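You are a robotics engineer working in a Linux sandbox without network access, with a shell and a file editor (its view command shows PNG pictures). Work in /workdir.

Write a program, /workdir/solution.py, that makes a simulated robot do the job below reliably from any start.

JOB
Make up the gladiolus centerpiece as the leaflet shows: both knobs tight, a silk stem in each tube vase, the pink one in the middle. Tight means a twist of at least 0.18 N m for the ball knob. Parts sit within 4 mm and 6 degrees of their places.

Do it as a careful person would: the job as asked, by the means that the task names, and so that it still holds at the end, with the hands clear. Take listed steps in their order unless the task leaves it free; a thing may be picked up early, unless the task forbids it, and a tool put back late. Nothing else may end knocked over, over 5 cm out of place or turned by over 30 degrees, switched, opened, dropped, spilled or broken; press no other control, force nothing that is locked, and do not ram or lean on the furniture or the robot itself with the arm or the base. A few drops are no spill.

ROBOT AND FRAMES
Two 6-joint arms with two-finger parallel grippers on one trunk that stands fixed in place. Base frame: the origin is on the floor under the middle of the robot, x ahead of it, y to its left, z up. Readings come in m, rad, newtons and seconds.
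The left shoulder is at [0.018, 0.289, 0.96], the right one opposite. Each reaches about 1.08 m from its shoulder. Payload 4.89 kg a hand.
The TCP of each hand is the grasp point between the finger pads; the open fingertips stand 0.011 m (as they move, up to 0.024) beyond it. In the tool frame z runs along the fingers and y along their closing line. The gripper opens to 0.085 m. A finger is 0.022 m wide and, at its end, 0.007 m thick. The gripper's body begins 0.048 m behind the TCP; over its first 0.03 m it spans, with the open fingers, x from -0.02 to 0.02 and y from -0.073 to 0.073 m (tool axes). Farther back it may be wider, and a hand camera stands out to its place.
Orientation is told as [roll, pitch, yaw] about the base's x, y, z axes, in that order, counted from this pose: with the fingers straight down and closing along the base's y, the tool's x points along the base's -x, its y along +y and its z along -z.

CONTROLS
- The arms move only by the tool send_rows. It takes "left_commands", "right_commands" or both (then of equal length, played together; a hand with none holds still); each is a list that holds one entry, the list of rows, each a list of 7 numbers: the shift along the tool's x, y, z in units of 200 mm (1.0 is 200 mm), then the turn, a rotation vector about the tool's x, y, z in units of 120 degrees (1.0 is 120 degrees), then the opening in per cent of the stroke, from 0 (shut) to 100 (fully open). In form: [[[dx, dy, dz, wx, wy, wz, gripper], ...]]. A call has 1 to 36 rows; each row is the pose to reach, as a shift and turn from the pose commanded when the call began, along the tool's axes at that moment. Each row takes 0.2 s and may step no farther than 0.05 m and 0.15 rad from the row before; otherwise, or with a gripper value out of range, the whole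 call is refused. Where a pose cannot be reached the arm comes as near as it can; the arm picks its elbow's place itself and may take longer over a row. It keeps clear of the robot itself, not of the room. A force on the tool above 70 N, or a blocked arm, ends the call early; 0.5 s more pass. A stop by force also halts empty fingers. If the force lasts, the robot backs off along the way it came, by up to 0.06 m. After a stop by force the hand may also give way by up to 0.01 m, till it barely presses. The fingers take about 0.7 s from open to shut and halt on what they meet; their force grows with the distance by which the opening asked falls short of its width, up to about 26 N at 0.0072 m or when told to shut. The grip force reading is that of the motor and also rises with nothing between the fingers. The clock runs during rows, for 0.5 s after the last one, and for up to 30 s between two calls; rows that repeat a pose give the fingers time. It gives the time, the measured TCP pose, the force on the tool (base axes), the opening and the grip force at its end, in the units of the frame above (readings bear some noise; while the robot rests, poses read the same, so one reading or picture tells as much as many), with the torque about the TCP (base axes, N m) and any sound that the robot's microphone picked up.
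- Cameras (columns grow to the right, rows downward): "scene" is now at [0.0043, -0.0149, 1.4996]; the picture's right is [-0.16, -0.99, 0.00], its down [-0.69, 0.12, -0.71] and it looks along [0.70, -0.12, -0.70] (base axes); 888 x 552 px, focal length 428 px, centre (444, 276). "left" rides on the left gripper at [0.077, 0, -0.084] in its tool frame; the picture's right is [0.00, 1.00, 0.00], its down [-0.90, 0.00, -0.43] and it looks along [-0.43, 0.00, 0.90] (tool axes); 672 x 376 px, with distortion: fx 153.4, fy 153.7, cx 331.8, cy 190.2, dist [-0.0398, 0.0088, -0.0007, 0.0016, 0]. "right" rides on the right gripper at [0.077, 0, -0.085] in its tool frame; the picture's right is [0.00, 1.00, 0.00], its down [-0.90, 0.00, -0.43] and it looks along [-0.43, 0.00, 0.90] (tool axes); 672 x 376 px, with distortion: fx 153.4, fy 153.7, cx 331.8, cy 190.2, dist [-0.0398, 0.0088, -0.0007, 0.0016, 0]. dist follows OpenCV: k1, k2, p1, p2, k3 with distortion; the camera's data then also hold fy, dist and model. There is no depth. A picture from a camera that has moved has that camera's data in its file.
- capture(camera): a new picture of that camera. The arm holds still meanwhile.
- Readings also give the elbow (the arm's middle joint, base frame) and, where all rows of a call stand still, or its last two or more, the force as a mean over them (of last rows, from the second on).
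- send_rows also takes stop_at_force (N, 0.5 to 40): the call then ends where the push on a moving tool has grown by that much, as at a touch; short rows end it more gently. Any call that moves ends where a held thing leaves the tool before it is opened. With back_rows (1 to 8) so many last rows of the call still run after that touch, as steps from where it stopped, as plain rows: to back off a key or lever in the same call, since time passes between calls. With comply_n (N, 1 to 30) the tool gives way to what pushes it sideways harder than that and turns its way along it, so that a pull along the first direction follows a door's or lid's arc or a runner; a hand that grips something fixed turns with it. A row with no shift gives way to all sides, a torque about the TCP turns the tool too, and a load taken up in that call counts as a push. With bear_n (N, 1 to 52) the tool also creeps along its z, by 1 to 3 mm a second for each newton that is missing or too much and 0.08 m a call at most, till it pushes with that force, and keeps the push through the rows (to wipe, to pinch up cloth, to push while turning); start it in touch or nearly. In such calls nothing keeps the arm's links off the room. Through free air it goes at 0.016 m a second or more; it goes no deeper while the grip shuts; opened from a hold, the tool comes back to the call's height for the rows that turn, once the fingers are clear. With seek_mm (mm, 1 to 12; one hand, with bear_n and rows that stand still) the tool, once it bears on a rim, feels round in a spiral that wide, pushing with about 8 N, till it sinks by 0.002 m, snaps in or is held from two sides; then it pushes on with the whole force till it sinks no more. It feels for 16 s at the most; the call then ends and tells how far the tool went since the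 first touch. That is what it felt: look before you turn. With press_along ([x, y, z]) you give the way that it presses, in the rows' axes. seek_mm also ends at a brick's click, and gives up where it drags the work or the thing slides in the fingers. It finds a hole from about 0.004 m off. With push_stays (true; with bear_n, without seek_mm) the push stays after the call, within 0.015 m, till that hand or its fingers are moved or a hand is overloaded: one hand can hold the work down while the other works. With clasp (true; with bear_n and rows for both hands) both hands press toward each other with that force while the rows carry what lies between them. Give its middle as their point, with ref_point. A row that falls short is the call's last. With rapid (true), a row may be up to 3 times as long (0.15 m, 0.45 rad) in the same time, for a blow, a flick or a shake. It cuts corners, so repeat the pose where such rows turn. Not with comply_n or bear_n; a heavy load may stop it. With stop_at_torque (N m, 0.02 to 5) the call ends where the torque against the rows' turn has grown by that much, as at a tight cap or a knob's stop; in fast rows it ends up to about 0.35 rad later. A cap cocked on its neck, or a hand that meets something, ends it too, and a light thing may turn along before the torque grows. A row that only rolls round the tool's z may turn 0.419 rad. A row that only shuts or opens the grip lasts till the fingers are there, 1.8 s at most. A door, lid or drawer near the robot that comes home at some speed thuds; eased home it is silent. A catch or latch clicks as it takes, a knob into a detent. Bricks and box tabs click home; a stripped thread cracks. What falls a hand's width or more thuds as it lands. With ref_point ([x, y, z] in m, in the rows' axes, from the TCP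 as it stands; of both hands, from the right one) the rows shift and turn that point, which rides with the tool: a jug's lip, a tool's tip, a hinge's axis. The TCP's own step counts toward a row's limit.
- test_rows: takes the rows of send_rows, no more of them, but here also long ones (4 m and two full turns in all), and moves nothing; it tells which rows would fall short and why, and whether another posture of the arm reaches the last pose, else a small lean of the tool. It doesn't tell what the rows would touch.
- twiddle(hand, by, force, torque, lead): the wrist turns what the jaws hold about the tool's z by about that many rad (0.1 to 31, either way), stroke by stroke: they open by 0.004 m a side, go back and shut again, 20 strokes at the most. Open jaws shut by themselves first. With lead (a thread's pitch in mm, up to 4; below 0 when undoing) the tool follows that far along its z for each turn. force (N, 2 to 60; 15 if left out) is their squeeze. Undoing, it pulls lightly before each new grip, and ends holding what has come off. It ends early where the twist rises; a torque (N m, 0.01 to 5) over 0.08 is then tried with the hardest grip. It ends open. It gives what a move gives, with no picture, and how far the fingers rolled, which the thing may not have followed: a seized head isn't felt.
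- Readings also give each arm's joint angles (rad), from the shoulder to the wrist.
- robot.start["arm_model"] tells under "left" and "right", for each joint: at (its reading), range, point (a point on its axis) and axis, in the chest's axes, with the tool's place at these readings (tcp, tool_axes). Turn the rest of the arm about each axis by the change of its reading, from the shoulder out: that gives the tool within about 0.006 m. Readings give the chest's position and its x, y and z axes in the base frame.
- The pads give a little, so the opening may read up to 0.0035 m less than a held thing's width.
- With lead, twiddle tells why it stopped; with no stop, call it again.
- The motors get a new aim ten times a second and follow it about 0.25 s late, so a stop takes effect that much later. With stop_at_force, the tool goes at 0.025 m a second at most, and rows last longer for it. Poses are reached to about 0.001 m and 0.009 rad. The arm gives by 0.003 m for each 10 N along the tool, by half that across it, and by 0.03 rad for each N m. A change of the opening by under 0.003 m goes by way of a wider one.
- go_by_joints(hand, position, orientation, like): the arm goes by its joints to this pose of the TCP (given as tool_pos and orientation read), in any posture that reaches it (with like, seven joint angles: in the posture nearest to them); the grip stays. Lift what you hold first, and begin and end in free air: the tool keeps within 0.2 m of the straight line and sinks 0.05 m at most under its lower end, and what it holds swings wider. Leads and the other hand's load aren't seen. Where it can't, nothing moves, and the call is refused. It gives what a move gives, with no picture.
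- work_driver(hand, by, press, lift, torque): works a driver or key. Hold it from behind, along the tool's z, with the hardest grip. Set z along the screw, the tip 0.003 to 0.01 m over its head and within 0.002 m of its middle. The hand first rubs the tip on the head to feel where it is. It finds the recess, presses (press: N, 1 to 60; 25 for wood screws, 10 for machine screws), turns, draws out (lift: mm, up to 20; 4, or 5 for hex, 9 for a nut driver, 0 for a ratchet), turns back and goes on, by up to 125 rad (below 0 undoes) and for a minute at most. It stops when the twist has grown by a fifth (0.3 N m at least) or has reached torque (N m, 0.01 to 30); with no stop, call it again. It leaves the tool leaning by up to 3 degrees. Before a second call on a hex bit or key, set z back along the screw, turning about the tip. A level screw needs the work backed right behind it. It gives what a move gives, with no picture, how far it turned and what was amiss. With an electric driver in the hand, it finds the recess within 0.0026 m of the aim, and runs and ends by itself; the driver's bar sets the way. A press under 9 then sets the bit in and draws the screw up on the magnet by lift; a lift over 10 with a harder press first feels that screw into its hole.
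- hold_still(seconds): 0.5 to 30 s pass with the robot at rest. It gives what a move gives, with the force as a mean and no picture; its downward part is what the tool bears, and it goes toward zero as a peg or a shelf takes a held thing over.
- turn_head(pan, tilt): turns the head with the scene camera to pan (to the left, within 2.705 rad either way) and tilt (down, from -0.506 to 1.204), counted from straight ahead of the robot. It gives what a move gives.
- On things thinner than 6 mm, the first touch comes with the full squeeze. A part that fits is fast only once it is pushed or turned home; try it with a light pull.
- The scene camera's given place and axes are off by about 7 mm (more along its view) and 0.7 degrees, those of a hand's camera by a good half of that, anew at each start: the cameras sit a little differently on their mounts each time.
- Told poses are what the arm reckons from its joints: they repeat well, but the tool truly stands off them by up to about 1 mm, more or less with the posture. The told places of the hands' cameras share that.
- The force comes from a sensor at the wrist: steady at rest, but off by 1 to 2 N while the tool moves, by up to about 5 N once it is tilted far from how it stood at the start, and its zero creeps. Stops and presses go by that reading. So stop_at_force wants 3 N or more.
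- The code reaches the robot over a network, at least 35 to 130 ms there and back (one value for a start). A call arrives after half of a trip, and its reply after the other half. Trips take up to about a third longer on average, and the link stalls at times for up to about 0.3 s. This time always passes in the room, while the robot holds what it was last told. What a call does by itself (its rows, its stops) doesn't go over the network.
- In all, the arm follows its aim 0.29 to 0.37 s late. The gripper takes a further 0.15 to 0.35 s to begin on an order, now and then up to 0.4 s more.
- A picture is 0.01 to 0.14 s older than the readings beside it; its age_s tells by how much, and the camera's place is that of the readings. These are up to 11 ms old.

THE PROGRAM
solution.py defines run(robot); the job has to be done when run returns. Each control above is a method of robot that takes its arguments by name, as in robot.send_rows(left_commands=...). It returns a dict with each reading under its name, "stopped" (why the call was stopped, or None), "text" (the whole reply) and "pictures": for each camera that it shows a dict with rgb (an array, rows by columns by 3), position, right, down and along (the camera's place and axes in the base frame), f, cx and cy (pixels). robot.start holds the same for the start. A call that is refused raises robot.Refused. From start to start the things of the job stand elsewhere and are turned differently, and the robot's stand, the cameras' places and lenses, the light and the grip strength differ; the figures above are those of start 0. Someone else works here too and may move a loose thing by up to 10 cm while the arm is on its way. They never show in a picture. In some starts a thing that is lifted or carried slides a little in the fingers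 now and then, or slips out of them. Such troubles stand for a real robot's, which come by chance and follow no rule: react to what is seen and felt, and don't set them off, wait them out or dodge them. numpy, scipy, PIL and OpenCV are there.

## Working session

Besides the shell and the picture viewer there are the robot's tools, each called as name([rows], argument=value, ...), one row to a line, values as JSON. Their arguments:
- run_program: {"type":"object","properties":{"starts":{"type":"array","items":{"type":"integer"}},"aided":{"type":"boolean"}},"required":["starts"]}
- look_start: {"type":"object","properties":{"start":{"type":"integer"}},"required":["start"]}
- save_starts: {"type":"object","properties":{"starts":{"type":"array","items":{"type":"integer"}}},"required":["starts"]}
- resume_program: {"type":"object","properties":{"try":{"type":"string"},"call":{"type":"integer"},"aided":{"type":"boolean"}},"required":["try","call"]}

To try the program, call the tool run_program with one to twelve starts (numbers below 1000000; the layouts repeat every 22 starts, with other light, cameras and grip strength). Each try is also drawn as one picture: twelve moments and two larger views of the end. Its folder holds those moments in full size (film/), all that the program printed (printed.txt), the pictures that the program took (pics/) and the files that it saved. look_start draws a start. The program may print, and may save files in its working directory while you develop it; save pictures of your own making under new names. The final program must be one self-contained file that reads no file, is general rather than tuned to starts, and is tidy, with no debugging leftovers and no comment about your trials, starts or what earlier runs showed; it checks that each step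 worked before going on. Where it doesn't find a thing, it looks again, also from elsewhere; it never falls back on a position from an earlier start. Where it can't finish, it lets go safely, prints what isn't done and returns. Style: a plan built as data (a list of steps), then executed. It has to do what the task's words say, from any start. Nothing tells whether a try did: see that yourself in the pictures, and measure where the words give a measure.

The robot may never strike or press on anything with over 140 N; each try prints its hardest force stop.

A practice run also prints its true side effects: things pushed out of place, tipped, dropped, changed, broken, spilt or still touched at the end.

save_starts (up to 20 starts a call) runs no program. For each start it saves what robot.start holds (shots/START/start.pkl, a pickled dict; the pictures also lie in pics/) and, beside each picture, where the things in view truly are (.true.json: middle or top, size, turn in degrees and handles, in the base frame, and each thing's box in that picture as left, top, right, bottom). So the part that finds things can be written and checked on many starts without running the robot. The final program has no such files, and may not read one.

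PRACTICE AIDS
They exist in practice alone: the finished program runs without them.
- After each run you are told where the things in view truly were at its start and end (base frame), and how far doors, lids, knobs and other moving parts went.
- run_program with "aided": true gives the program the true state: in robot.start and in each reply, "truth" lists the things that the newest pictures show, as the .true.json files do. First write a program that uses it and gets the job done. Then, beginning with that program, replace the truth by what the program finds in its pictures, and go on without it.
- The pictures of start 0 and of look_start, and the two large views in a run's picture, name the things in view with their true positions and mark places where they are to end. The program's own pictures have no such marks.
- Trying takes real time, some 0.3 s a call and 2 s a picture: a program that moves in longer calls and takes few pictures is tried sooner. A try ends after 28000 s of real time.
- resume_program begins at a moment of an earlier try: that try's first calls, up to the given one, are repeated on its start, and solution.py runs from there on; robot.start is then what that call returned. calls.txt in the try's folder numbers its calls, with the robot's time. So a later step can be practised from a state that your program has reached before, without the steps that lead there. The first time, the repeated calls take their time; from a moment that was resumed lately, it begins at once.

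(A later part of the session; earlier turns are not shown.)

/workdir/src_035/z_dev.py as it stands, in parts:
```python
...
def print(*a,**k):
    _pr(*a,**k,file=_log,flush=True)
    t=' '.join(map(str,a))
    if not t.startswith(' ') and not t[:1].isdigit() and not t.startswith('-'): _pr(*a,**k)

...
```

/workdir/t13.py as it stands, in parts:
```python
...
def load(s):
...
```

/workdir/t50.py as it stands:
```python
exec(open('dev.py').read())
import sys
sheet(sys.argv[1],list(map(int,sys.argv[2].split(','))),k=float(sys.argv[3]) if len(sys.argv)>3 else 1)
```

run_program(starts=[56,57,58,59,60,61,62,63,64,65,71,67])

```text
start 56: the program ran to its end; ended at 1120 s after 357 calls; force stops 0; side effects: none; picture: runs/035_start56/film.png
truly, at the start (base frame, m): vase stand base middle [0.763, -0.117, 0.804], turned 75.0 degrees; top rail middle [0.953, -0.185, 0.746], turned -104.0 degrees; tube vase middle [0.735, 0.12, 0.812], turned 27.0 degrees; silk gladiolus middle [0.843, -0.52, 0.776], turned -94.0 degrees; tube vase middle [0.727, 0.203, 0.812], turned -11.0 degrees; silk gladiolus middle [0.837, -0.595, 0.776], turned -94.0 degrees; tube vase middle [0.882, 0.013, 0.812], turned -2.0 degrees; silk gladiolus middle [0.848, -0.446, 0.776], turned -94.0 degrees; ball knob middle [0.631, 0.064, 0.757], turned -172.0 degrees; ball knob middle [0.727, 0.068, 0.757], turned 45.0 degrees; garage door remote middle [0.76, 0.34, 0.748], turned 7.0 degrees; blue mailer right inner wall middle [0.745, 0.443, 0.741], turned to -0.0 degrees (shut 90.0, open 0.0); blue mailer right wall top middle [0.745, 0.475, 0.741], turned to -0.0 degrees (shut 90.0, open 0.0); blue mailer right front ear middle [0.671, 0.52, 0.741], turned to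 -0.0 degrees (shut 90.0, open 0.0); blue mailer right outer wall middle [0.745, 0.507, 0.741], turned to -0.0 degrees (shut 90.0, open 0.0); blue mailer right back ear middle [0.819, 0.52, 0.741], turned to 0.0 degrees (shut 90.0, open 0.0)
truly, at the end (base frame, m): vase stand base middle [0.761, -0.114, 0.804], turned 75.0 degrees; top rail middle [0.761, -0.113, 0.854], turned -106.0 degrees; tube vase middle [0.779, -0.046, 0.824], turned 12.0 degrees; silk gladiolus middle [0.784, -0.038, 0.939], turned -104.0 degrees; tube vase middle [0.762, -0.113, 0.824], turned -61.0 degrees; silk gladiolus middle [0.761, -0.103, 0.939], turned -43.0 degrees; tube vase middle [0.743, -0.181, 0.824], turned -48.0 degrees; silk gladiolus middle [0.742, -0.171, 0.938], turned -42.0 degrees; ball knob middle [0.793, 0.0, 0.877], turned 105.0 degrees; ball knob middle [0.73, -0.227, 0.877], turned -41.0 degrees
truly, parts that move: blue mailer right inner wall turns from 90 (shut) to 0 (open) degrees: -0 at the start, -0 to -0 on the way, -0 at the end; blue mailer right wall top turns from 90 (shut) to 0 (open) degrees: -0 at the start, -0 to -0 on the way, -0 at the end; blue mailer right front ear turns from 90 (shut) to 0 (open) degrees: -0 at the start, -0 to -0 on the way, -0 at the end; blue mailer right outer wall turns from 90 (shut) to 0 (open) degrees: -0 at the start, -0 to -0 on the way, -0 at the end; blue mailer right back ear turns from 90 (shut) to 0 (open) degrees: 0 at the start, 0 to 0 on the way, 0 at the end
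The centerpiece is made up.
end t1120 cpu 42 calls 357 pics 85

start 57: the program ran to its end; ended at 1160 s after 385 calls; force stops 0; side effects: none; picture: runs/035_start57/film.png
truly, at the start (base frame, m): vase stand base middle [0.794, -0.153, 0.804], turned -177.0 degrees; top rail middle [0.881, 0.022, 0.746], turned 176.0 degrees; tube vase middle [0.653, 0.025, 0.812], turned 32.0 degrees; silk gladiolus middle [0.801, -0.41, 0.776], turned -87.0 degrees; tube vase middle [0.814, 0.095, 0.812], turned -71.0 degrees; silk gladiolus middle [0.806, -0.485, 0.776], turned -87.0 degrees; tube vase middle [1.019, 0.109, 0.812], turned -65.0 degrees; silk gladiolus middle [0.797, -0.335, 0.776], turned -87.0 degrees; ball knob middle [0.693, 0.222, 0.757], turned -170.0 degrees; ball knob middle [0.749, -0.049, 0.757], turned -160.0 degrees; stem rest middle [0.793, -0.41, 0.759], turned -87.0 degrees
truly, at the end (base frame, m): vase stand base middle [0.771, -0.172, 0.804], turned 173.0 degrees; top rail middle [0.772, -0.172, 0.854], turned 173.0 degrees; tube vase middle [0.841, -0.179, 0.824], turned -50.0 degrees; silk gladiolus middle [0.711, -0.159, 0.939], turned -99.0 degrees; tube vase middle [0.771, -0.172, 0.824], turned -33.0 degrees; silk gladiolus middle [0.775, -0.163, 0.939], turned -63.0 degrees; tube vase middle [0.702, -0.164, 0.824], turned -71.0 degrees; silk gladiolus middle [0.847, -0.173, 0.939], turned -31.0 degrees; ball knob middle [0.654, -0.159, 0.877], turned 99.0 degrees; ball knob middle [0.889, -0.185, 0.877], turned 27.0 degrees
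truly, parts that move: blue mailer right inner wall turns from 90 (shut) to 0 (open) degrees: -0 at the start, -0 to -0 on the way, -0 at the end; blue mailer right wall top turns from 90 (shut) to 0 (open) degrees: -0 at the start, -0 to -0 on the way, -0 at the end; blue mailer right outer wall turns from 90 (shut) to 0 (open) degrees: -0 at the start, -0 to -0 on the way, -0 at the end; blue mailer right front ear turns from 90 (shut) to 0 (open) degrees: -0 at the start, -0 to -0 on the way, -0 at the end; blue mailer right back ear turns from 90 (shut) to 0 (open) degrees: 0 at the start, 0 to 0 on the way, 0 at the end
put a white stem in the near vase: the stem does not show in its seat
The centerpiece is made up.
end t1160 cpu 47 calls 385 pics 91

start 58: the program ran to its end; ended at 1319 s after 440 calls; force stops 0; side effects: none; picture: runs/035_start58/film.png
truly, at the start (base frame, m): vase stand base middle [0.867, -0.196, 0.804], turned -175.0 degrees; top rail middle [0.807, 0.084, 0.746], turned -1.0 degrees; tube vase middle [0.647, 0.167, 0.812], turned -178.0 degrees; silk gladiolus middle [0.811, -0.428, 0.776], turned -90.0 degrees; tube vase middle [0.985, 0.134, 0.812], turned 1.0 degrees; silk gladiolus middle [0.811, -0.503, 0.776], turned -90.0 degrees; tube vase middle [0.831, -0.015, 0.812], turned 56.0 degrees; silk gladiolus middle [0.811, -0.353, 0.776], turned -90.0 degrees; ball knob middle [0.689, 0.02, 0.757], turned -87.0 degrees; ball knob middle [0.737, 0.355, 0.757], turned 47.0 degrees; stem rest middle [0.803, -0.428, 0.759], turned -90.0 degrees; post cap middle [0.77, -0.61, 0.758], turned -90.0 degrees; garage door remote middle [0.76, 0.44, 0.748], turned 7.0 degrees; tube holder middle [0.86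, 0.195, 0.753], turned -90.0 degrees; sign arm middle [0.81, -0.69, 0.763], turned 0.0 degrees; blue mailer right inner wall middle [0.745, 0.543, 0.741], turned to -0.0 degrees (shut 90.0, open 0.0)
truly, at the end (base frame, m): vase stand base middle [0.783, -0.193, 0.804], turned 165.0 degrees; top rail middle [0.782, -0.193, 0.854], turned 165.0 degrees; tube vase middle [0.85, -0.211, 0.824], turned -177.0 degrees; silk gladiolus middle [0.724, -0.174, 0.939], turned -80.0 degrees; tube vase middle [0.715, -0.176, 0.824], turned -29.0 degrees; silk gladiolus middle [0.781, -0.184, 0.939], turned -61.0 degrees; tube vase middle [0.782, -0.193, 0.824], turned 101.0 degrees; silk gladiolus middle [0.85, -0.2, 0.938], turned -50.0 degrees; ball knob middle [0.897, -0.223, 0.877], turned 84.0 degrees; ball knob middle [0.669, -0.163, 0.877], turned -64.0 degrees
truly, parts that move: blue mailer right inner wall turns from 90 (shut) to 0 (open) degrees: -0 at the start, -0 to -0 on the way, -0 at the end; blue mailer right wall top turns from 90 (shut) to 0 (open) degrees: -0 at the start, -0 to -0 on the way, -0 at the end; blue mailer right outer wall turns from 90 (shut) to 0 (open) degrees: -0 at the start, -0 to -0 on the way, -0 at the end; blue mailer right front ear turns from 90 (shut) to 0 (open) degrees: -0 at the start, -0 to -0 on the way, -0 at the end; blue mailer right back ear turns from 90 (shut) to 0 (open) degrees: 0 at the start, 0 to 0 on the way, 0 at the end
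set the rail on the posts: the rail has slipped out of the right hand
put a white stem in the near vase: the stem does not show in its seat
The centerpiece is made up.
end t1319 cpu 41 calls 440 pics 104

start 59: the program ran to its end; ended at 1280 s after 406 calls; force stops 0; side effects: none; picture: runs/035_start59/film.png
truly, at the start (base frame, m): vase stand base middle [0.801, -0.276, 0.804], turned 25.0 degrees; top rail middle [0.866, -0.087, 0.746], turned 16.0 degrees; tube vase middle [0.648, -0.027, 0.812], turned 165.0 degrees; silk gladiolus middle [0.824, -0.5, 0.776], turned -90.0 degrees; tube vase middle [0.956, 0.03, 0.812], turned 145.0 degrees; silk gladiolus middle [0.824, -0.575, 0.776], turned -90.0 degrees; tube vase middle [0.868, 0.017, 0.812], turned -179.0 degrees; silk gladiolus middle [0.824, -0.425, 0.776], turned -90.0 degrees; ball knob middle [0.795, 0.175, 0.757], turned 120.0 degrees; ball knob middle [0.726, 0.008, 0.757], turned -23.0 degrees; garage door remote middle [0.76, 0.34, 0.748], turned 7.0 degrees; stem rest middle [0.816, -0.5, 0.759], turned -90.0 degrees; blue mailer right inner wall middle [0.745, 0.443, 0.741], turned to -0.0 degrees (shut 90.0, open 0.0); blue mailer right wall top middle [0.745, 0.475, 0.741], turned to -0.0 degrees (shut 90.0, open 0.0); blue mailer right front ear middle [0.671, 0.52, 0.741], turned to -0.0 degrees (shut 90.0, open 0.0); tube holder middle [0.86, 0.095, 0.753], turned -90.0 degrees
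truly, at the end (base frame, m): vase stand base middle [0.798, -0.273, 0.804], turned 23.0 degrees; top rail middle [0.798, -0.274, 0.854], turned 23.0 degrees; tube vase middle [0.863, -0.246, 0.824], turned 111.0 degrees; silk gladiolus middle [0.736, -0.291, 0.938], turned -62.0 degrees; tube vase middle [0.733, -0.301, 0.824], turned 107.0 degrees; silk gladiolus middle [0.808, -0.27, 0.939], turned -97.0 degrees; tube vase middle [0.798, -0.274, 0.824], turned 112.0 degrees; silk gladiolus middle [0.873, -0.243, 0.938], turned -98.0 degrees; ball knob middle [0.689, -0.319, 0.877], turned 16.0 degrees; ball knob middle [0.907, -0.228, 0.877], turned -173.0 degrees
truly, parts that move: blue mailer right inner wall turns from 90 (shut) to 0 (open) degrees: -0 at the start, -0 to -0 on the way, -0 at the end; blue mailer right wall top turns from 90 (shut) to 0 (open) degrees: -0 at the start, -0 to -0 on the way, -0 at the end; blue mailer right front ear turns from 90 (shut) to 0 (open) degrees: -0 at the start, -0 to -0 on the way, -0 at the end; blue mailer right outer wall turns from 90 (shut) to 0 (open) degrees: -0 at the start, -0 to -0 on the way, -0 at the end; blue mailer right back ear turns from 90 (shut) to 0 (open) degrees: 0 at the start, 0 to 0 on the way, 0 at the end
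set the rail on the posts: the rail does not show on the posts
put a white stem in the near vase: the stem does not show in its seat
The centerpiece is made up.
end t1280 cpu 86 calls 406 pics 101

start 60: the program ran to its end; ended at 1190 s after 383 calls; force stops 0; side effects: none; picture: runs/035_start60/film.png
truly, at the start (base frame, m): vase stand base middle [0.943, -0.157, 0.804], turned -119.0 degrees; top rail middle [0.774, -0.054, 0.746], turned -91.0 degrees; tube vase middle [0.889, 0.09, 0.812], turned -17.0 degrees; silk gladiolus middle [0.861, -0.446, 0.776], turned -93.0 degrees; tube vase middle [0.873, 0.207, 0.812], turned -88.0 degrees; silk gladiolus middle [0.857, -0.521, 0.776], turned -93.0 degrees; tube vase middle [0.807, 0.245, 0.812], turned -151.0 degrees; silk gladiolus middle [0.865, -0.371, 0.776], turned -93.0 degrees; ball knob middle [0.688, -0.209, 0.757], turned -49.0 degrees; ball knob middle [0.706, -0.079, 0.757], turned 110.0 degrees; garage door remote middle [0.81, 0.39, 0.748], turned 7.0 degrees; stem rest middle [0.853, -0.446, 0.759], turned -93.0 degrees; blue mailer right inner wall middle [0.795, 0.493, 0.741], turned to -0.0 degrees (shut 90.0, open 0.0); blue mailer right wall top middle [0.795, 0.525, 0.741], turned to -0.0 degrees (shut 90.0, open 0.0); blue mailer right front ear middle [0.721, 0.57, 0.741], turned to -0.0 degrees (shut 90.0, open 0.0); tube holder middle [0.91, 0.145, 0.753], turned -90.0 degrees
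truly, at the end (base frame, m): vase stand base middle [0.87, -0.158, 0.804], turned -74.0 degrees; top rail middle [0.869, -0.159, 0.854], turned 106.0 degrees; tube vase middle [0.85, -0.091, 0.824], turned -62.0 degrees; silk gladiolus middle [0.899, -0.22, 0.938], turned -63.0 degrees; tube vase middle [0.89, -0.226, 0.824], turned -177.0 degrees; silk gladiolus middle [0.869, -0.149, 0.939], turned -68.0 degrees; tube vase middle [0.869, -0.158, 0.824], turned -166.0 degrees; silk gladiolus middle [0.851, -0.082, 0.939], turned -80.0 degrees; ball knob middle [0.836, -0.045, 0.877], turned -54.0 degrees; ball knob middle [0.903, -0.272, 0.877], turned 88.0 degrees
truly, parts that move: blue mailer right inner wall turns from 90 (shut) to 0 (open) degrees: -0 at the start, -0 to -0 on the way, -0 at the end; blue mailer right wall top turns from 90 (shut) to 0 (open) degrees: -0 at the start, -0 to -0 on the way, -0 at the end; blue mailer right front ear turns from 90 (shut) to 0 (open) degrees: -0 at the start, -0 to -0 on the way, -0 at the end; blue mailer right outer wall turns from 90 (shut) to 0 (open) degrees: -0 at the start, -0 to -0 on the way, -0 at the end; blue mailer right back ear turns from 90 (shut) to 0 (open) degrees: 0 at the start, 0 to 0 on the way, 0 at the end
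screw a knob onto the near post: the knob is not where it was
The centerpiece is made up.
end t1190 cpu 37 calls 383 pics 96

start 61: the program ran to its end; ended at 1148 s after 389 calls; force stops 0; side effects: none; picture: runs/035_start61/film.png
truly, at the start (base frame, m): vase stand base middle [0.734, -0.041, 0.804], turned -87.0 degrees; top rail middle [0.774, 0.137, 0.746], turned -179.0 degrees; tube vase middle [0.664, 0.223, 0.812], turned -133.0 degrees; silk gladiolus middle [0.826, -0.329, 0.776], turned -84.0 degrees; tube vase middle [0.782, 0.381, 0.812], turned 48.0 degrees; silk gladiolus middle [0.833, -0.403, 0.776], turned -84.0 degrees; tube vase middle [0.916, 0.023, 0.812], turned 132.0 degrees; silk gladiolus middle [0.819, -0.254, 0.776], turned -84.0 degrees; ball knob middle [0.68, 0.346, 0.757], turned -87.0 degrees; ball knob middle [0.716, 0.272, 0.757], turned -128.0 degrees; garage door remote middle [0.76, 0.49, 0.748], turned 7.0 degrees; blue mailer right inner wall middle [0.745, 0.593, 0.741], turned to -0.0 degrees (shut 90.0, open 0.0); blue mailer right wall top middle [0.745, 0.625, 0.741], turned to -0.0 degrees (shut 90.0, open 0.0); blue mailer right front ear middle [0.671, 0.67, 0.741], turned to -0.0 degrees (shut 90.0, open 0.0); blue mailer right outer wall middle [0.745, 0.657, 0.741], turned to -0.0 degrees (shut 90.0, open 0.0); blue mailer right back ear middle [0.819, 0.67, 0.741], turned to 0.0 degrees (shut 90.0, open 0.0)
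truly, at the end (base frame, m): vase stand base middle [0.734, -0.041, 0.804], turned -87.0 degrees; top rail middle [0.734, -0.04, 0.854], turned 93.0 degrees; tube vase middle [0.732, 0.03, 0.824], turned -176.0 degrees; silk gladiolus middle [0.733, -0.102, 0.939], turned -35.0 degrees; tube vase middle [0.735, -0.04, 0.824], turned 36.0 degrees; silk gladiolus middle [0.734, -0.03, 0.938], turned -24.0 degrees; tube vase middle [0.738, -0.11, 0.824], turned 120.0 degrees; silk gladiolus middle [0.742, 0.032, 0.938], turned -93.0 degrees; ball knob middle [0.729, 0.077, 0.877], turned -76.0 degrees; ball knob middle [0.739, -0.159, 0.877], turned -12.0 degrees
truly, parts that move: blue mailer right inner wall turns from 90 (shut) to 0 (open) degrees: -0 at the start, -0 to -0 on the way, -0 at the end; blue mailer right wall top turns from 90 (shut) to 0 (open) degrees: -0 at the start, -0 to -0 on the way, -0 at the end; blue mailer right front ear turns from 90 (shut) to 0 (open) degrees: -0 at the start, -0 to -0 on the way, -0 at the end; blue mailer right outer wall turns from 90 (shut) to 0 (open) degrees: -0 at the start, -0 to -0 on the way, -0 at the end; blue mailer right back ear turns from 90 (shut) to 0 (open) degrees: 0 at the start, 0 to 0 on the way, 0 at the end
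stand a tube vase in the near hole: the tube vase does not show in its seat
The centerpiece is made up.
end t1148 cpu 32 calls 389 pics 94

start 62: the program ran to its end; ended at 1245 s after 401 calls; force stops 0; side effects: none; picture: runs/035_start62/film.png
truly, at the start (base frame, m): vase stand base middle [0.823, -0.203, 0.804], turned 15.0 degrees; top rail middle [0.809, -0.013, 0.746], turned 163.0 degrees; tube vase middle [0.813, 0.245, 0.812], turned -152.0 degrees; silk gladiolus middle [0.908, -0.46, 0.776], turned -73.0 degrees; tube vase middle [0.937, 0.215, 0.812], turned -84.0 degrees; silk gladiolus middle [0.931, -0.532, 0.776], turned -73.0 degrees; tube vase middle [1.047, 0.04, 0.812], turned -179.0 degrees; silk gladiolus middle [0.886, -0.388, 0.776], turned -73.0 degrees; ball knob middle [0.78, 0.191, 0.757], turned -179.0 degrees; ball knob middle [0.731, 0.175, 0.757], turned 20.0 degrees; garage door remote middle [0.81, 0.39, 0.748], turned 7.0 degrees; blue mailer right inner wall middle [0.795, 0.493, 0.741], turned to -0.0 degrees (shut 90.0, open 0.0); blue mailer right front ear middle [0.721, 0.57, 0.741], turned to -0.0 degrees (shut 90.0, open 0.0); blue mailer right wall top middle [0.795, 0.525, 0.741], turned to -0.0 degrees (shut 90.0, open 0.0); blue mailer right outer wall middle [0.795, 0.557, 0.741], turned to -0.0 degrees (shut 90.0, open 0.0)
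truly, at the end (base frame, m): vase stand base middle [0.801, -0.219, 0.804], turned 57.0 degrees; top rail middle [0.801, -0.219, 0.854], turned -123.0 degrees; tube vase middle [0.84, -0.16, 0.824], turned -154.0 degrees; silk gladiolus middle [0.769, -0.269, 0.939], turned -61.0 degrees; tube vase middle [0.801, -0.219, 0.824], turned -118.0 degrees; silk gladiolus middle [0.809, -0.225, 0.938], turned -126.0 degrees; tube vase middle [0.763, -0.278, 0.825], turned 118.0 degrees; silk gladiolus middle [0.845, -0.169, 0.938], turned -137.0 degrees; ball knob middle [0.737, -0.318, 0.877], turned 82.0 degrees; ball knob middle [0.866, -0.12, 0.877], turned -49.0 degrees
truly, parts that move: blue mailer right inner wall turns from 90 (shut) to 0 (open) degrees: -0 at the start, -0 to -0 on the way, -0 at the end; blue mailer right front ear turns from 90 (shut) to 0 (open) degrees: -0 at the start, -0 to -0 on the way, -0 at the end; blue mailer right wall top turns from 90 (shut) to 0 (open) degrees: -0 at the start, -0 to -0 on the way, -0 at the end; blue mailer right outer wall turns from 90 (shut) to 0 (open) degrees: -0 at the start, -0 to -0 on the way, -0 at the end; blue mailer right back ear turns from 90 (shut) to 0 (open) degrees: 0 at the start, 0 to 0 on the way, 0 at the end; blue mailer right lid wing turns from 90 (shut) to 0 (open) degrees: 0 at the start, 0 to 0 on the way, 0 at the end
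set the rail on the posts: the rail has slipped out of the right hand
The centerpiece is made up.
end t1245 cpu 35 calls 401 pics 99

start 63: the program ran to its end; ended at 1016 s after 327 calls; force stops 0; side effects: none; picture: runs/035_start63/film.png
truly, at the start (base frame, m): vase stand base middle [0.811, -0.122, 0.804], turned -87.0 degrees; top rail middle [0.7, -0.109, 0.746], turned -99.0 degrees; tube vase middle [0.731, 0.189, 0.812], turned 54.0 degrees; silk gladiolus middle [0.91, -0.423, 0.776], turned -93.0 degrees; tube vase middle [0.894, 0.104, 0.812], turned -89.0 degrees; silk gladiolus middle [0.907, -0.498, 0.776], turned -93.0 degrees; tube vase middle [0.92, -0.177, 0.812], turned 179.0 degrees; silk gladiolus middle [0.914, -0.348, 0.776], turned -93.0 degrees; ball knob middle [0.639, 0.144, 0.757], turned 59.0 degrees; ball knob middle [0.682, 0.354, 0.757], turned -72.0 degrees; stem rest middle [0.902, -0.423, 0.759], turned -93.0 degrees; tube holder middle [0.86, 0.195, 0.753], turned -90.0 degrees
truly, at the end (base frame, m): vase stand base middle [0.812, -0.121, 0.804], turned -88.0 degrees; top rail middle [0.812, -0.12, 0.854], turned -88.0 degrees; tube vase middle [0.812, -0.12, 0.824], turned 12.0 degrees; silk gladiolus middle [0.811, -0.041, 0.939], turned -68.0 degrees; tube vase middle [0.815, -0.19, 0.824], turned -42.0 degrees; silk gladiolus middle [0.823, -0.119, 0.939], turned -88.0 degrees; tube vase middle [0.809, -0.05, 0.824], turned -134.0 degrees; silk gladiolus middle [0.815, -0.181, 0.939], turned -51.0 degrees; ball knob middle [0.817, -0.238, 0.877], turned -37.0 degrees; ball knob middle [0.807, -0.003, 0.877], turned -90.0 degrees
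truly, parts that move: blue mailer right inner wall turns from 90 (shut) to 0 (open) degrees: -0 at the start, -0 to -0 on the way, -0 at the end; blue mailer right wall top turns from 90 (shut) to 0 (open) degrees: -0 at the start, -0 to -0 on the way, -0 at the end; blue mailer right outer wall turns from 90 (shut) to 0 (open) degrees: -0 at the start, -0 to -0 on the way, -0 at the end; blue mailer right front ear turns from 90 (shut) to 0 (open) degrees: -0 at the start, -0 to -0 on the way, -0 at the end; blue mailer right back ear turns from 90 (shut) to 0 (open) degrees: 0 at the start, 0 to 0 on the way, 0 at the end
The centerpiece is made up.
end t1016 cpu 30 calls 327 pics 82

start 64: the program ran to its end; ended at 1092 s after 342 calls; force stops 0; side effects: none; picture: runs/035_start64/film.png
truly, at the start (base frame, m): vase stand base middle [0.801, -0.082, 0.804], turned -65.0 degrees; top rail middle [1.008, 0.138, 0.746], turned -87.0 degrees; tube vase middle [0.647, 0.072, 0.812], turned 44.0 degrees; silk gladiolus middle [0.801, -0.438, 0.776], turned -91.0 degrees; tube vase middle [0.644, 0.309, 0.812], turned -108.0 degrees; silk gladiolus middle [0.799, -0.513, 0.776], turned -91.0 degrees; tube vase middle [0.957, -0.09, 0.812], turned -41.0 degrees; silk gladiolus middle [0.802, -0.363, 0.776], turned -91.0 degrees; ball knob middle [0.721, 0.152, 0.757], turned 73.0 degrees; ball knob middle [0.75, 0.099, 0.757], turned 12.0 degrees; tube holder middle [0.86, 0.195, 0.753], turned -90.0 degrees; garage door remote middle [0.76, 0.44, 0.748], turned 7.0 degrees; blue mailer right inner wall middle [0.745, 0.544, 0.741], turned to -0.0 degrees (shut 90.0, open 0.0)
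truly, at the end (base frame, m): vase stand base middle [0.8, -0.081, 0.804], turned -65.0 degrees; top rail middle [0.8, -0.082, 0.854], turned -65.0 degrees; tube vase middle [0.829, -0.144, 0.824], turned -6.0 degrees; silk gladiolus middle [0.781, -0.017, 0.939], turned -84.0 degrees; tube vase middle [0.8, -0.082, 0.824], turned -96.0 degrees; silk gladiolus middle [0.807, -0.076, 0.939], turned -119.0 degrees; tube vase middle [0.771, -0.018, 0.824], turned 29.0 degrees; silk gladiolus middle [0.829, -0.134, 0.938], turned -26.0 degrees; ball knob middle [0.849, -0.188, 0.877], turned 91.0 degrees; ball knob middle [0.75, 0.026, 0.877], turned -120.0 degrees
truly, parts that move: blue mailer right inner wall turns from 90 (shut) to 0 (open) degrees: -0 at the start, -0 to -0 on the way, -0 at the end; blue mailer right wall top turns from 90 (shut) to 0 (open) degrees: -0 at the start, -0 to -0 on the way, -0 at the end; blue mailer right outer wall turns from 90 (shut) to 0 (open) degrees: -0 at the start, -0 to -0 on the way, -0 at the end; blue mailer right front ear turns from 90 (shut) to 0 (open) degrees: -0 at the start, -0 to -0 on the way, -0 at the end; blue mailer right back ear turns from 90 (shut) to 0 (open) degrees: 0 at the start, 0 to 0 on the way, 0 at the end; blue mailer right lid wing turns from 90 (shut) to 0 (open) degrees: 0 at the start, 0 to 0 on the way, 0 at the end
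The centerpiece is made up.
end t1092 cpu 34 calls 342 pics 82

start 65: the program ran to its end; ended at 1538 s after 535 calls; force stops 0; side effects: none; picture: runs/035_start65/film.png
truly, at the start (base frame, m): vase stand base middle [0.825, -0.194, 0.804], turned 179.0 degrees; top rail middle [0.931, 0.299, 0.746], turned 166.0 degrees; tube vase middle [0.825, 0.098, 0.812], turned 23.0 degrees; silk gladiolus middle [0.851, -0.407, 0.776], turned -81.0 degrees; tube vase middle [0.86, -0.017, 0.812], turned -98.0 degrees; silk gladiolus middle [0.863, -0.481, 0.776], turned -81.0 degrees; tube vase middle [1.001, 0.206, 0.812], turned 101.0 degrees; silk gladiolus middle [0.839, -0.333, 0.776], turned -81.0 degrees; ball knob middle [0.716, 0.287, 0.757], turned -177.0 degrees; ball knob middle [0.755, -0.051, 0.757], turned -121.0 degrees; garage door remote middle [0.76, 0.44, 0.748], turned 7.0 degrees; tube holder middle [0.86, 0.195, 0.753], turned -90.0 degrees; stem rest middle [0.844, -0.409, 0.759], turned -81.0 degrees; blue mailer right inner wall middle [0.745, 0.543, 0.741], turned to -0.0 degrees (shut 90.0, open 0.0)
truly, at the end (base frame, m): vase stand base middle [0.777, -0.193, 0.804], turned 169.0 degrees; top rail middle [0.776, -0.193, 0.854], turned 169.0 degrees; tube vase middle [0.777, -0.193, 0.824], turned 57.0 degrees; silk gladiolus middle [0.718, -0.176, 0.938], turned -100.0 degrees; tube vase middle [0.845, -0.206, 0.824], turned -95.0 degrees; silk gladiolus middle [0.787, -0.192, 0.939], turned -62.0 degrees; tube vase middle [0.708, -0.18, 0.824], turned 76.0 degrees; silk gladiolus middle [0.846, -0.196, 0.938], turned -44.0 degrees; ball knob middle [0.893, -0.216, 0.877], turned 149.0 degrees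; ball knob middle [0.661, -0.17, 0.877], turned 74.0 degrees
truly, parts that move: blue mailer right inner wall turns from 90 (shut) to 0 (open) degrees: -0 at the start, -0 to -0 on the way, -0 at the end; blue mailer right wall top turns from 90 (shut) to 0 (open) degrees: -0 at the start, -0 to -0 on the way, -0 at the end; blue mailer right outer wall turns from 90 (shut) to 0 (open) degrees: -0 at the start, -0 to -0 on the way, -0 at the end; blue mailer right front ear turns from 90 (shut) to 0 (open) degrees: -0 at the start, -0 to -0 on the way, -0 at the end; blue mailer right back ear turns from 90 (shut) to 0 (open) degrees: 0 at the start, 0 to 0 on the way, 0 at the end; blue mailer right lid wing turns from 90 (shut) to 0 (open) degrees: 0 at the start, 0 to 0 on the way, 0 at the end
screw a knob onto the far post: something is in the way of the right hand
screw a knob onto the far post: something is in the way of the right hand
while emptying the hand: something is in the way of the right hand
while emptying the hand: something is in the way of the right hand
while emptying the hand: something is in the way of the right hand
while emptying the hand: something is in the way of the right hand
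screw a knob onto the far post: there is nowhere to put the knob down
screw a knob onto the far post: something is in the way of the right hand
while emptying the hand: something is in the way of the right hand
while emptying the hand: something is in the way of the right hand
while emptying the hand: something is in the way of the right hand
while emptying the hand: something is in the way of the right hand
screw a knob onto the far post: there is nowhere to put the knob down
screw a knob onto the far post: something is in the way of the right hand
while emptying the hand: something is in the way of the right hand
while emptying the hand: something is in the way of the right hand
while emptying the hand: something is in the way of the right hand
while emptying the hand: the knob has slipped out of the right hand
screw a knob onto the near post: the knob is not where it was
screw a knob onto the near post: the knob has slipped out of the right hand
The centerpiece is made up.
end t1537 cpu 78 calls 535 pics 151

start 71: the program ran to its end; ended at 1114 s after 339 calls; force stops 0; side effects: none; picture: runs/035_start71/film.png
truly, at the start (base frame, m): vase stand base middle [0.791, -0.117, 0.804], turned 176.0 degrees; top rail middle [0.873, 0.094, 0.746], turned 1.0 degrees; tube vase middle [0.709, 0.296, 0.812], turned 9.0 degrees; silk gladiolus middle [0.833, -0.356, 0.776], turned -88.0 degrees; tube vase middle [0.854, 0.275, 0.818], turned -102.0 degrees; silk gladiolus middle [0.835, -0.431, 0.776], turned -88.0 degrees; tube vase middle [0.96, -0.094, 0.812], turned -156.0 degrees; silk gladiolus middle [0.831, -0.281, 0.776], turned -88.0 degrees; ball knob middle [0.774, 0.17, 0.757], turned 114.0 degrees; ball knob middle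 [0.72, 0.02, 0.757], turned -57.0 degrees; stem rest middle [0.825, -0.357, 0.759], turned -88.0 degrees; tube holder middle [0.854, 0.275, 0.753], turned -102.0 degrees; garage door remote middle [0.76, 0.49, 0.748], turned 7.0 degrees
truly, at the end (base frame, m): vase stand base middle [0.772, -0.118, 0.804], turned 158.0 degrees; top rail middle [0.771, -0.118, 0.854], turned -22.0 degrees; tube vase middle [0.771, -0.118, 0.824], turned -74.0 degrees; silk gladiolus middle [0.835, -0.134, 0.939], turned -53.0 degrees; tube vase middle [0.706, -0.091, 0.824], turned -169.0 degrees; silk gladiolus middle [0.779, -0.11, 0.938], turned -74.0 degrees; tube vase middle [0.836, -0.144, 0.824], turned -156.0 degrees; silk gladiolus middle [0.716, -0.093, 0.939], turned -90.0 degrees; ball knob middle [0.662, -0.073, 0.877], turned -6.0 degrees; ball knob middle [0.881, -0.162, 0.877], turned 117.0 degrees
truly, parts that move: blue mailer right inner wall turns from 90 (shut) to 0 (open) degrees: -0 at the start, -0 to -0 on the way, -0 at the end; blue mailer right wall top turns from 90 (shut) to 0 (open) degrees: -0 at the start, -0 to -0 on the way, -0 at the end; blue mailer right outer wall turns from 90 (shut) to 0 (open) degrees: -0 at the start, -0 to -0 on the way, -0 at the end; blue mailer right front ear turns from 90 (shut) to 0 (open) degrees: -0 at the start, -0 to -0 on the way, -0 at the end; blue mailer right back ear turns from 90 (shut) to 0 (open) degrees: 0 at the start, 0 to 0 on the way, 0 at the end
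The centerpiece is made up.
end t1114 cpu 29 calls 339 pics 85

start 67: the program ran to its end; ended at 1018 s after 347 calls; force stops 0; side effects: none; picture: runs/035_start67/film.png
truly, at the start (base frame, m): vase stand base middle [0.76, -0.173, 0.804], turned 44.0 degrees; top rail middle [0.79, 0.003, 0.746], turned 3.0 degrees; tube vase middle [0.674, 0.214, 0.812], turned 87.0 degrees; silk gladiolus middle [0.827, -0.484, 0.776], turned -81.0 degrees; tube vase middle [0.827, 0.229, 0.812], turned 173.0 degrees; silk gladiolus middle [0.839, -0.558, 0.776], turned -81.0 degrees; tube vase middle [0.975, 0.004, 0.812], turned -166.0 degrees; silk gladiolus middle [0.816, -0.41, 0.776], turned -81.0 degrees; ball knob middle [0.769, 0.214, 0.757], turned -154.0 degrees; ball knob middle [0.703, 0.108, 0.757], turned -91.0 degrees; garage door remote middle [0.76, 0.39, 0.748], turned 7.0 degrees; blue mailer right inner wall middle [0.745, 0.493, 0.741], turned to -0.0 degrees (shut 90.0, open 0.0); blue mailer right wall top middle [0.745, 0.525, 0.741], turned to -0.0 degrees (shut 90.0, open 0.0); blue mailer right outer wall middle [0.745, 0.557, 0.741], turned to -0.0 degrees (shut 90.0, open 0.0); blue mailer right front ear middle [0.671, 0.57, 0.741], turned to -0.0 degrees (shut 90.0, open 0.0); tube holder middle [0.86, 0.145, 0.753], turned -90.0 degrees
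truly, at the end (base frame, m): vase stand base middle [0.76, -0.173, 0.804], turned 45.0 degrees; top rail middle [0.805, -0.219, 0.758], turned 45.0 degrees; tube vase middle [0.674, 0.214, 0.812], turned 87.0 degrees; silk gladiolus middle [0.827, -0.484, 0.776], turned -81.0 degrees; tube vase middle [0.827, 0.229, 0.812], turned 173.0 degrees; silk gladiolus middle [0.839, -0.558, 0.776], turned -81.0 degrees; tube vase middle [0.975, 0.004, 0.812], turned -166.0 degrees; silk gladiolus middle [0.816, -0.41, 0.776], turned -81.0 degrees; ball knob middle [0.769, 0.214, 0.757], turned -154.0 degrees; ball knob middle [0.703, 0.108, 0.757], turned -91.0 degrees
truly, parts that move: blue mailer right inner wall turns from 90 (shut) to 0 (open) degrees: -0 at the start, -0 to -0 on the way, -0 at the end; blue mailer right wall top turns from 90 (shut) to 0 (open) degrees: -0 at the start, -0 to -0 on the way, -0 at the end; blue mailer right outer wall turns from 90 (shut) to 0 (open) degrees: -0 at the start, -0 to -0 on the way, -0 at the end; blue mailer right front ear turns from 90 (shut) to 0 (open) degrees: -0 at the start, -0 to -0 on the way, -0 at the end; blue mailer right back ear turns from 90 (shut) to 0 (open) degrees: 0 at the start, 0 to 0 on the way, 0 at the end; blue mailer right lid wing turns from 90 (shut) to 0 (open) degrees: 0 at the start, 0 to 0 on the way, 0 at the end
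set the rail on the posts: the rail has slipped out of the right hand
set the rail on the posts: the rail has slipped out of the right hand
set the rail on the posts: no such rail is in sight
set the rail on the posts: no such rail is in sight
set the rail on the posts: no such rail is in sight
set the rail on the posts: no such rail is in sight
set the rail on the posts: no such rail is in sight
set the rail on the posts: no such rail is in sight
set the rail on the posts: no such rail is in sight
set the rail on the posts: no such rail is in sight
set the rail on the posts: no such rail is in sight
set the rail on the posts: no such rail is in sight
set the rail on the posts: no such rail is in sight
set the rail on the posts: no such rail is in sight
set the rail on the posts: no such rail is in sight
set the rail on the posts: no such rail is in sight
Not done: set the rail on the posts; screw a knob onto the far post; tighten the far knob; screw a knob onto the near post; tighten the near knob; stand a tube vase in the far hole; stand a tube vase in the middle hole; stand a tube vase in the near hole; put a white stem in the far vase; put the pink stem in the middle vase; put a white stem in the near vase; clear the hands and look the centerpiece over
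end t1018 cpu 155 calls 347 pics 151
```

```bash
cd /workdir
sed -n '/STEP set the rail/,$p' runs/035_start67/log.txt | grep -v "best \(stem\|tube\|knob\)" | cut -c1-170 | head -50; python t50.py 035_start67 $(python - <<'E'
import pickle
S=pickle.load(open('/workdir/runs/035_start67/states.pkl','rb'))['S']
sc=[i+1 for i,e in enumerate(S) if e['cam']=='scene']
n=sc[2]; print(','.join(map(str,[n-8,n-7,n-6,n-5,n-2,n])))
E
) 1.1
```

```text
  57.4 STEP set the rail on the posts call 21 cpu 16
  57.4  take rail right c0.2 p0.00 x0.000 r0.00 (0.7896 0.0025 0.7397 y3.3) -> (0.7600 -0.1739 0.8478 y44.5) cpu 16
  80.1   confirm p10 rail True a0.94 n208 d0.6 (0.7899 0.0022 0.7399 y3.3)
  89.0   confirm p11 rail True a0.93 n208 d0.6 (0.7900 0.0024 0.7404 y3.3)
  94.8   gripped w0.0461 21.9 [-0.2  0.1  0.5] call 30
  98.1   in hand p12 a0.72 n147 [-0.   0.6  0.4] [ 0.  1. -2.] 
 100.6   !! call 33 stopped in row 8 (right hand): the held thing left the tool; the commanded pose is now the measured one [0.449, 0.63, 1.1464] [0.7414, -0.0267, 0.9241
set the rail on the posts: the rail has slipped out of the right hand
   best stand 0.00 None 
   best base 0.85 ('(0.7601 -0.1742 0.7398 y44.5)', 0) 
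   best rail 0.86 ('(0.7737 -0.0044 0.7396 y5.5)', 0) 
 151.5  take rail right c0.1 p0.00 x0.000 r0.00 (0.7737 -0.0044 0.7396 y5.5) -> (0.7601 -0.1742 0.8478 y44.5) cpu 25
 166.0   confirm p22 rail True a0.94 n208 d0.5 (0.7740 -0.0041 0.7399 y5.5)
 174.9   confirm p23 rail True a0.92 n208 d0.8 (0.7739 -0.0041 0.7407 y5.5)
 180.4   gripped w0.0461 21.3 [-0.5 -0.2 -0.2] call 62
 183.7   in hand p24 a0.71 n148 [-0.2  0.6  0.3] [0. 2. 0.] 
 190.6   in hand p25 a0.72 n161 [-0.3  0.5 -5.6] [0. 3. 2.] 
 190.6   confirm p25 base True a0.91 n154 d0.9 (0.7596 -0.1736 0.7400 y44.5)
 194.0   !! call 67 stopped in row 14 (right hand): the held thing left the tool; the commanded pose is now the measured one [0.4526, 0.6302, 1.1519] [0.7613, -0.175, 0.9
set the rail on the posts: the rail has slipped out of the right hand
   best stand 0.00 None 
   best base 0.79 ('(0.7600 -0.1739 0.7397 y44.5)', 0) 
   best rail 0.00 None 
   best rail 0.00 None 
set the rail on the posts: no such rail is in sight
   best stand 0.00 None 
   best base 0.78 ('(0.7600 -0.1740 0.7398 y44.5)', 0) 
   best rail 0.00 None 
   best rail 0.00 None 
set the rail on the posts: no such rail is in sight
   best stand 0.00 None 
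   best base 0.82 ('(0.7602 -0.1739 0.7396 y44.5)', 0) 
   best rail 0.00 None 
   best rail 0.00 None 
set the rail on the posts: no such rail is in sight
   best stand 0.00 None 
   best base 0.78 ('(0.7600 -0.1739 0.7397 y44.5)', 0) 
   best rail 0.00 None 
   best rail 0.00 None 
set the rail on the posts: no such rail is in sight
   best stand 0.00 None 
   best base 0.83 ('(0.7601 -0.1740 0.7398 y44.5)', 0) 
   best rail 0.00 None 
   best rail 0.00 None 
set the rail on the posts: no such rail is in sight
   best stand 0.00 None 
   best base 0.80 ('(0.7599 -0.1739 0.7397 y44.5)', 0) 
   best rail 0.00 None 
   best rail 0.00 None 
set the rail on the posts: no such rail is in sight
```

View /workdir/v/sheet.png

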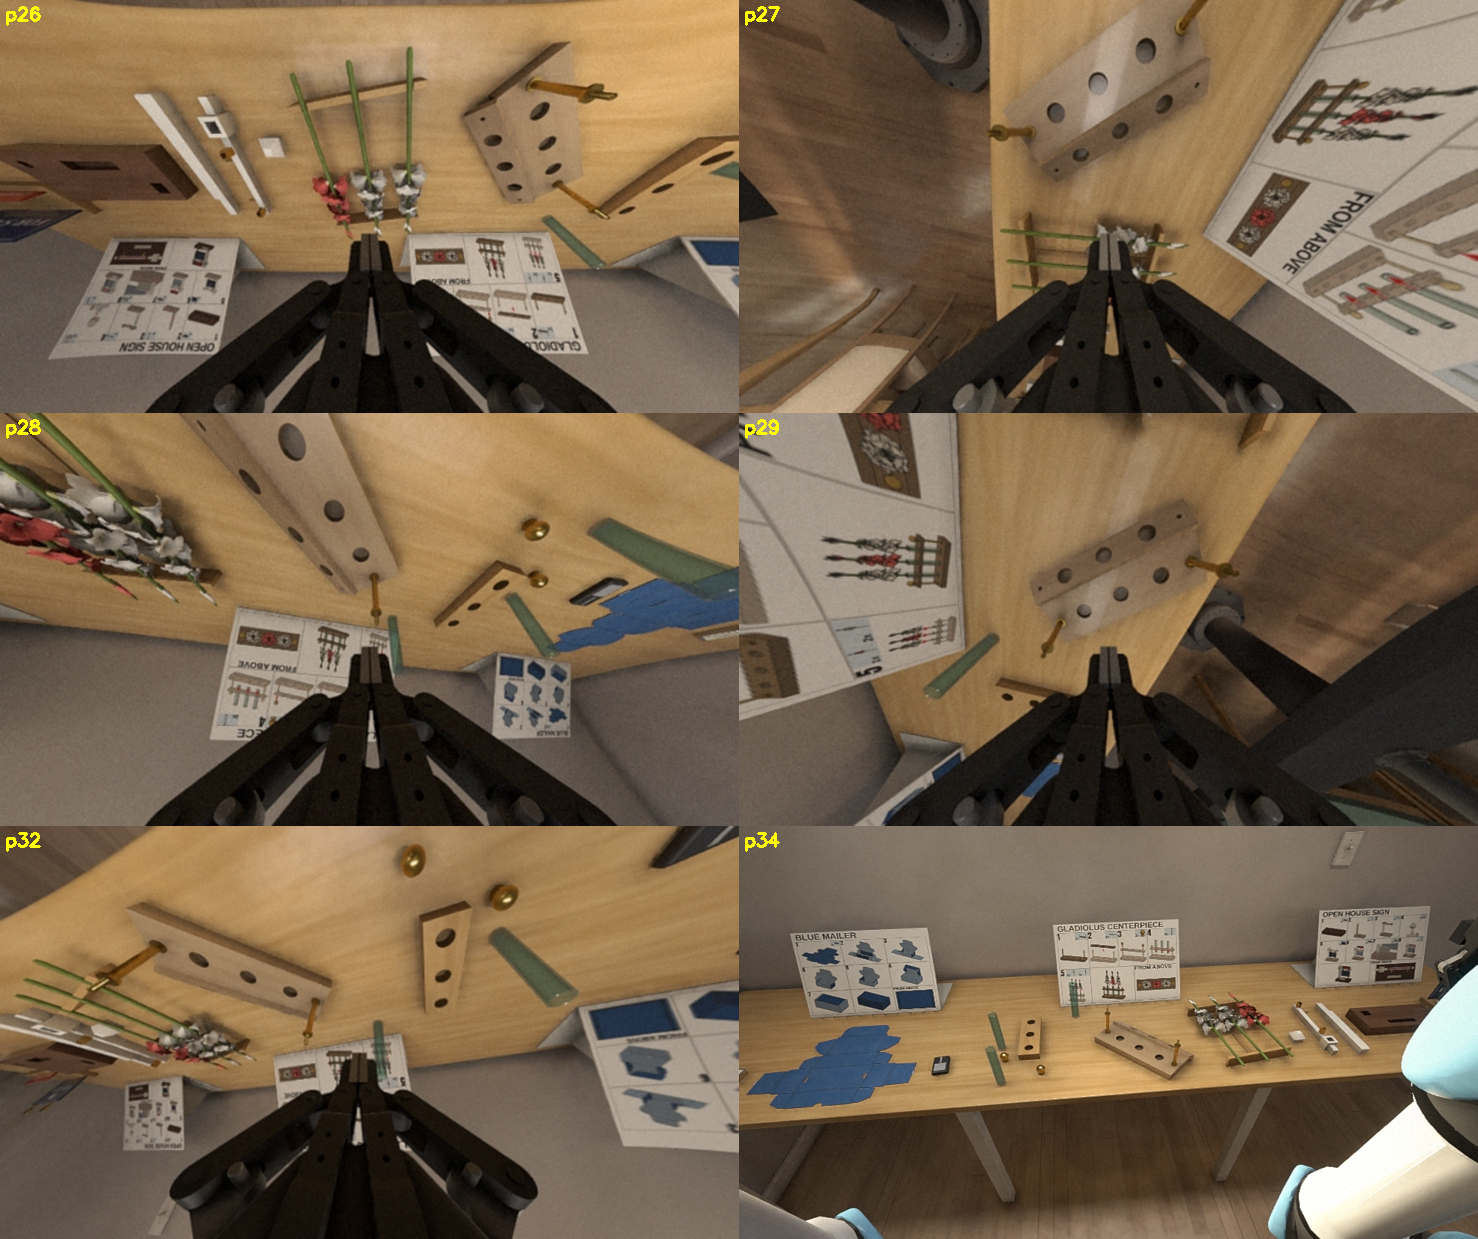

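```bash
cd /workdir && sed -n '/STEP screw a knob onto the far/,/STEP tighten the far/p' runs/035_start65/log.txt | grep -v "best \(stem\|tube\)" | cut -c1-230 | head -60; tail -25 runs/029_start2/solution.py | cut -c1-200
```

```text
 116.7 STEP screw a knob onto the far post call 43 cpu 14
 116.7  take stand right c0.0 p0.00 x0.000 r0.00 (0.8252 -0.1939 0.7400 y-1.5) -> (0.7752 -0.1939 0.7400 y-10.7) cpu 15
 130.4   confirm p16 stand True a0.81 n226 d0.4 (0.8255 -0.1937 0.7400 y-1.4)
 135.2   confirm p17 stand True a0.74 n220 d0.3 (0.8254 -0.1937 0.7402 y-1.5)
 140.7   gripped w0.0459 32.9 [-0.1  0.7  0.6] call 50
 149.6   confirm p18 stand True a0.81 n220 d2.2 (0.7774 -0.1941 0.7403 y-10.5)
 149.6  take knob right c2.3 p0.00 x0.000 r0.00 (0.7548 -0.0512 0.7400 y0.0) -> (0.8934 -0.2157 0.8603 y169.5) cpu 16
 154.2   confirm p19 knob True a0.83 n37 d0.4 (0.7545 -0.0510 0.7400 y0.0)
 161.5   confirm p20 knob True a0.81 n39 d0.1 (0.7546 -0.0510 0.7400 y0.0)
 166.3   gripped w0.0243 32.6 [-0.3  0.1  0.7] call 62
 169.5   in hand p21 a0.18 n15 [0. 0. 0.] [0. 0. 0.] 
 177.1   in hand p22 a0.30 n15 [0. 0. 0.] [0. 0. 0.] 
 177.1   confirm p22 stand True a0.83 n206 d0.9 (0.7767 -0.1942 0.7403 y169.5)
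 181.1   in hand p23 a0.23 n10 [0. 0. 0.] [0. 0. 0.] 
 181.1   confirm p23 stand True a0.84 n220 d0.3 (0.7769 -0.1943 0.7400 y169.6)
 182.9   !! call 69 stopped in row 5 (right hand): the force on the tool changed by as much as was asked; the commanded pose now l [0.449, 0.63, 1.1498] [0.8922, -0.2152, 0.9186]
screw a knob onto the far post: something is in the way of the right hand
 182.9   in hand p24 a0.40 n10 [ 2.4 -0.   1.6] [-0. -2.  0.] 
 186.9   in hand p25 a0.17 n10 [ 2.4 -0.   1.6] [-0. -2.  0.] 
 186.9   confirm p25 stand True a0.84 n206 d0.2 (0.7769 -0.1941 0.7401 y169.5)
 190.9   in hand p26 a0.32 n10 [ 2.4 -0.   1.6] [-0. -2.  0.] 
 190.9   confirm p26 stand True a0.80 n225 d0.0 (0.7769 -0.1941 0.7401 y169.5)
 192.6   !! call 75 stopped in row 5 (right hand): the force on the tool changed by as much as was asked; the commanded pose now l [0.449, 0.63, 1.1499] [0.8911, -0.2179, 0.9186]
screw a knob onto the far post: something is in the way of the right hand
 200.0   in hand p27 a0.18 n10 [ 2.4 -0.   1.6] [-0. -2.  0.] 
 202.7   !! call 78 stopped in row 10 (right hand): the force on the tool changed by as much as was asked; the commanded pose now  [0.449, 0.63, 1.1498] [0.659, 0.085, 0.7911]
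while emptying the hand: something is in the way of the right hand
 205.6   in hand p28 a0.21 n10 [ 2.4 -0.   1.6] [-0. -2.  0.] 
 208.2   !! call 81 stopped in row 10 (right hand): the force on the tool changed by as much as was asked; the commanded pose now  [0.449, 0.63, 1.1498] [0.6735, 0.0391, 0.791]
while emptying the hand: something is in the way of the right hand
 211.1   in hand p29 a0.11 n10 [ 2.4 -0.   1.6] [-0. -2.  0.] 
 213.7   !! call 84 stopped in row 10 (right hand): the force on the tool changed by as much as was asked; the commanded pose now  [0.449, 0.63, 1.1498] [0.6881, -0.0054, 0.7913]
while emptying the hand: something is in the way of the right hand
 217.4   in hand p30 a0.21 n10 [ 2.4 -0.   1.6] [-0. -2.  0.] 
 219.9   !! call 87 stopped in row 10 (right hand): the force on the tool changed by as much as was asked; the commanded pose now  [0.449, 0.63, 1.1499] [0.6879, 0.1142, 0.7912]
while emptying the hand: something is in the way of the right hand
screw a knob onto the far post: there is nowhere to put the knob down
 219.9   in hand p31 a0.26 n10 [ 2.4 -0.   1.6] [-0. -2.  0.] 
 226.4   in hand p32 a0.26 n10 [ 2.4 -0.   1.6] [-0. -2.  0.] 
 226.4   confirm p32 stand True a0.85 n206 d0.1 (0.7768 -0.1941 0.7401 y169.6)
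 230.5   in hand p33 a0.36 n10 [ 2.1 -0.   1.4] [-0. -2.  0.] 
 230.5   confirm p33 stand True a0.82 n220 d0.1 (0.7768 -0.1942 0.7401 y169.5)
 232.1   !! call 93 stopped in row 4 (right hand): the force on the tool changed by as much as was asked; the commanded pose now l [0.449, 0.63, 1.1498] [0.8906, -0.2175, 0.9188]
screw a knob onto the far post: something is in the way of the right hand
 239.6   in hand p34 a0.23 n10 [ 2.1 -0.   1.4] [-0. -2.  0.] 
 242.2   !! call 96 stopped in row 10 (right hand): the force on the tool changed by as much as was asked; the commanded pose now  [0.449, 0.63, 1.1498] [0.6578, 0.0836, 0.7913]
while emptying the hand: something is in the way of the right hand
 245.1   in hand p35 a0.25 n10 [ 2.1 -0.   1.4] [-0. -2.  0.] 
 247.7   !! call 99 stopped in row 10 (right hand): the force on the tool changed by as much as was asked; the commanded pose now  [0.449, 0.63, 1.1498] [0.6734, 0.0398, 0.7915]
while emptying the hand: something is in the way of the right hand
 250.6   in hand p36 a0.18 n10 [ 2.1 -0.   1.4] [-0. -2.  0.] 
 253.2   !! call 102 stopped in row 10 (right hand): the force on the tool changed by as much as was asked; the commanded pose now  [0.449, 0.63, 1.1498] [0.6891, -0.0055, 0.7916]
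while emptying the hand: something is in the way of the right hand
 256.9   in hand p37 a0.21 n10 [ 2.1 -0.   1.4] [-0. -2.  0.] 
 259.6   !! call 105 stopped in row 10 (right hand): the force on the tool changed by as much as was asked; the commanded pose now  [0.449, 0.63, 1.1498] [0.6882, 0.1143, 0.7915]
while emptying the hand: something is in the way of the right hand
screw a knob onto the far post: there is nowhere to put the knob down
 259.6   in hand p38 a0.18 n10 [ 2.1 -0.   1.4] [-0. -2.  0.] 
 266.1   in hand p39 a0.14 n10 [ 2.1 -0.   1.4] [-0. -2.  0.] 
 266.1   confirm p39 stand True a0.83 n206 d0.1 (0.7769 -0.1941 0.7401 y169.5)
def run(robot):
    print(robot.start['text'][:1500])
    robot.capture(camera='right')
```

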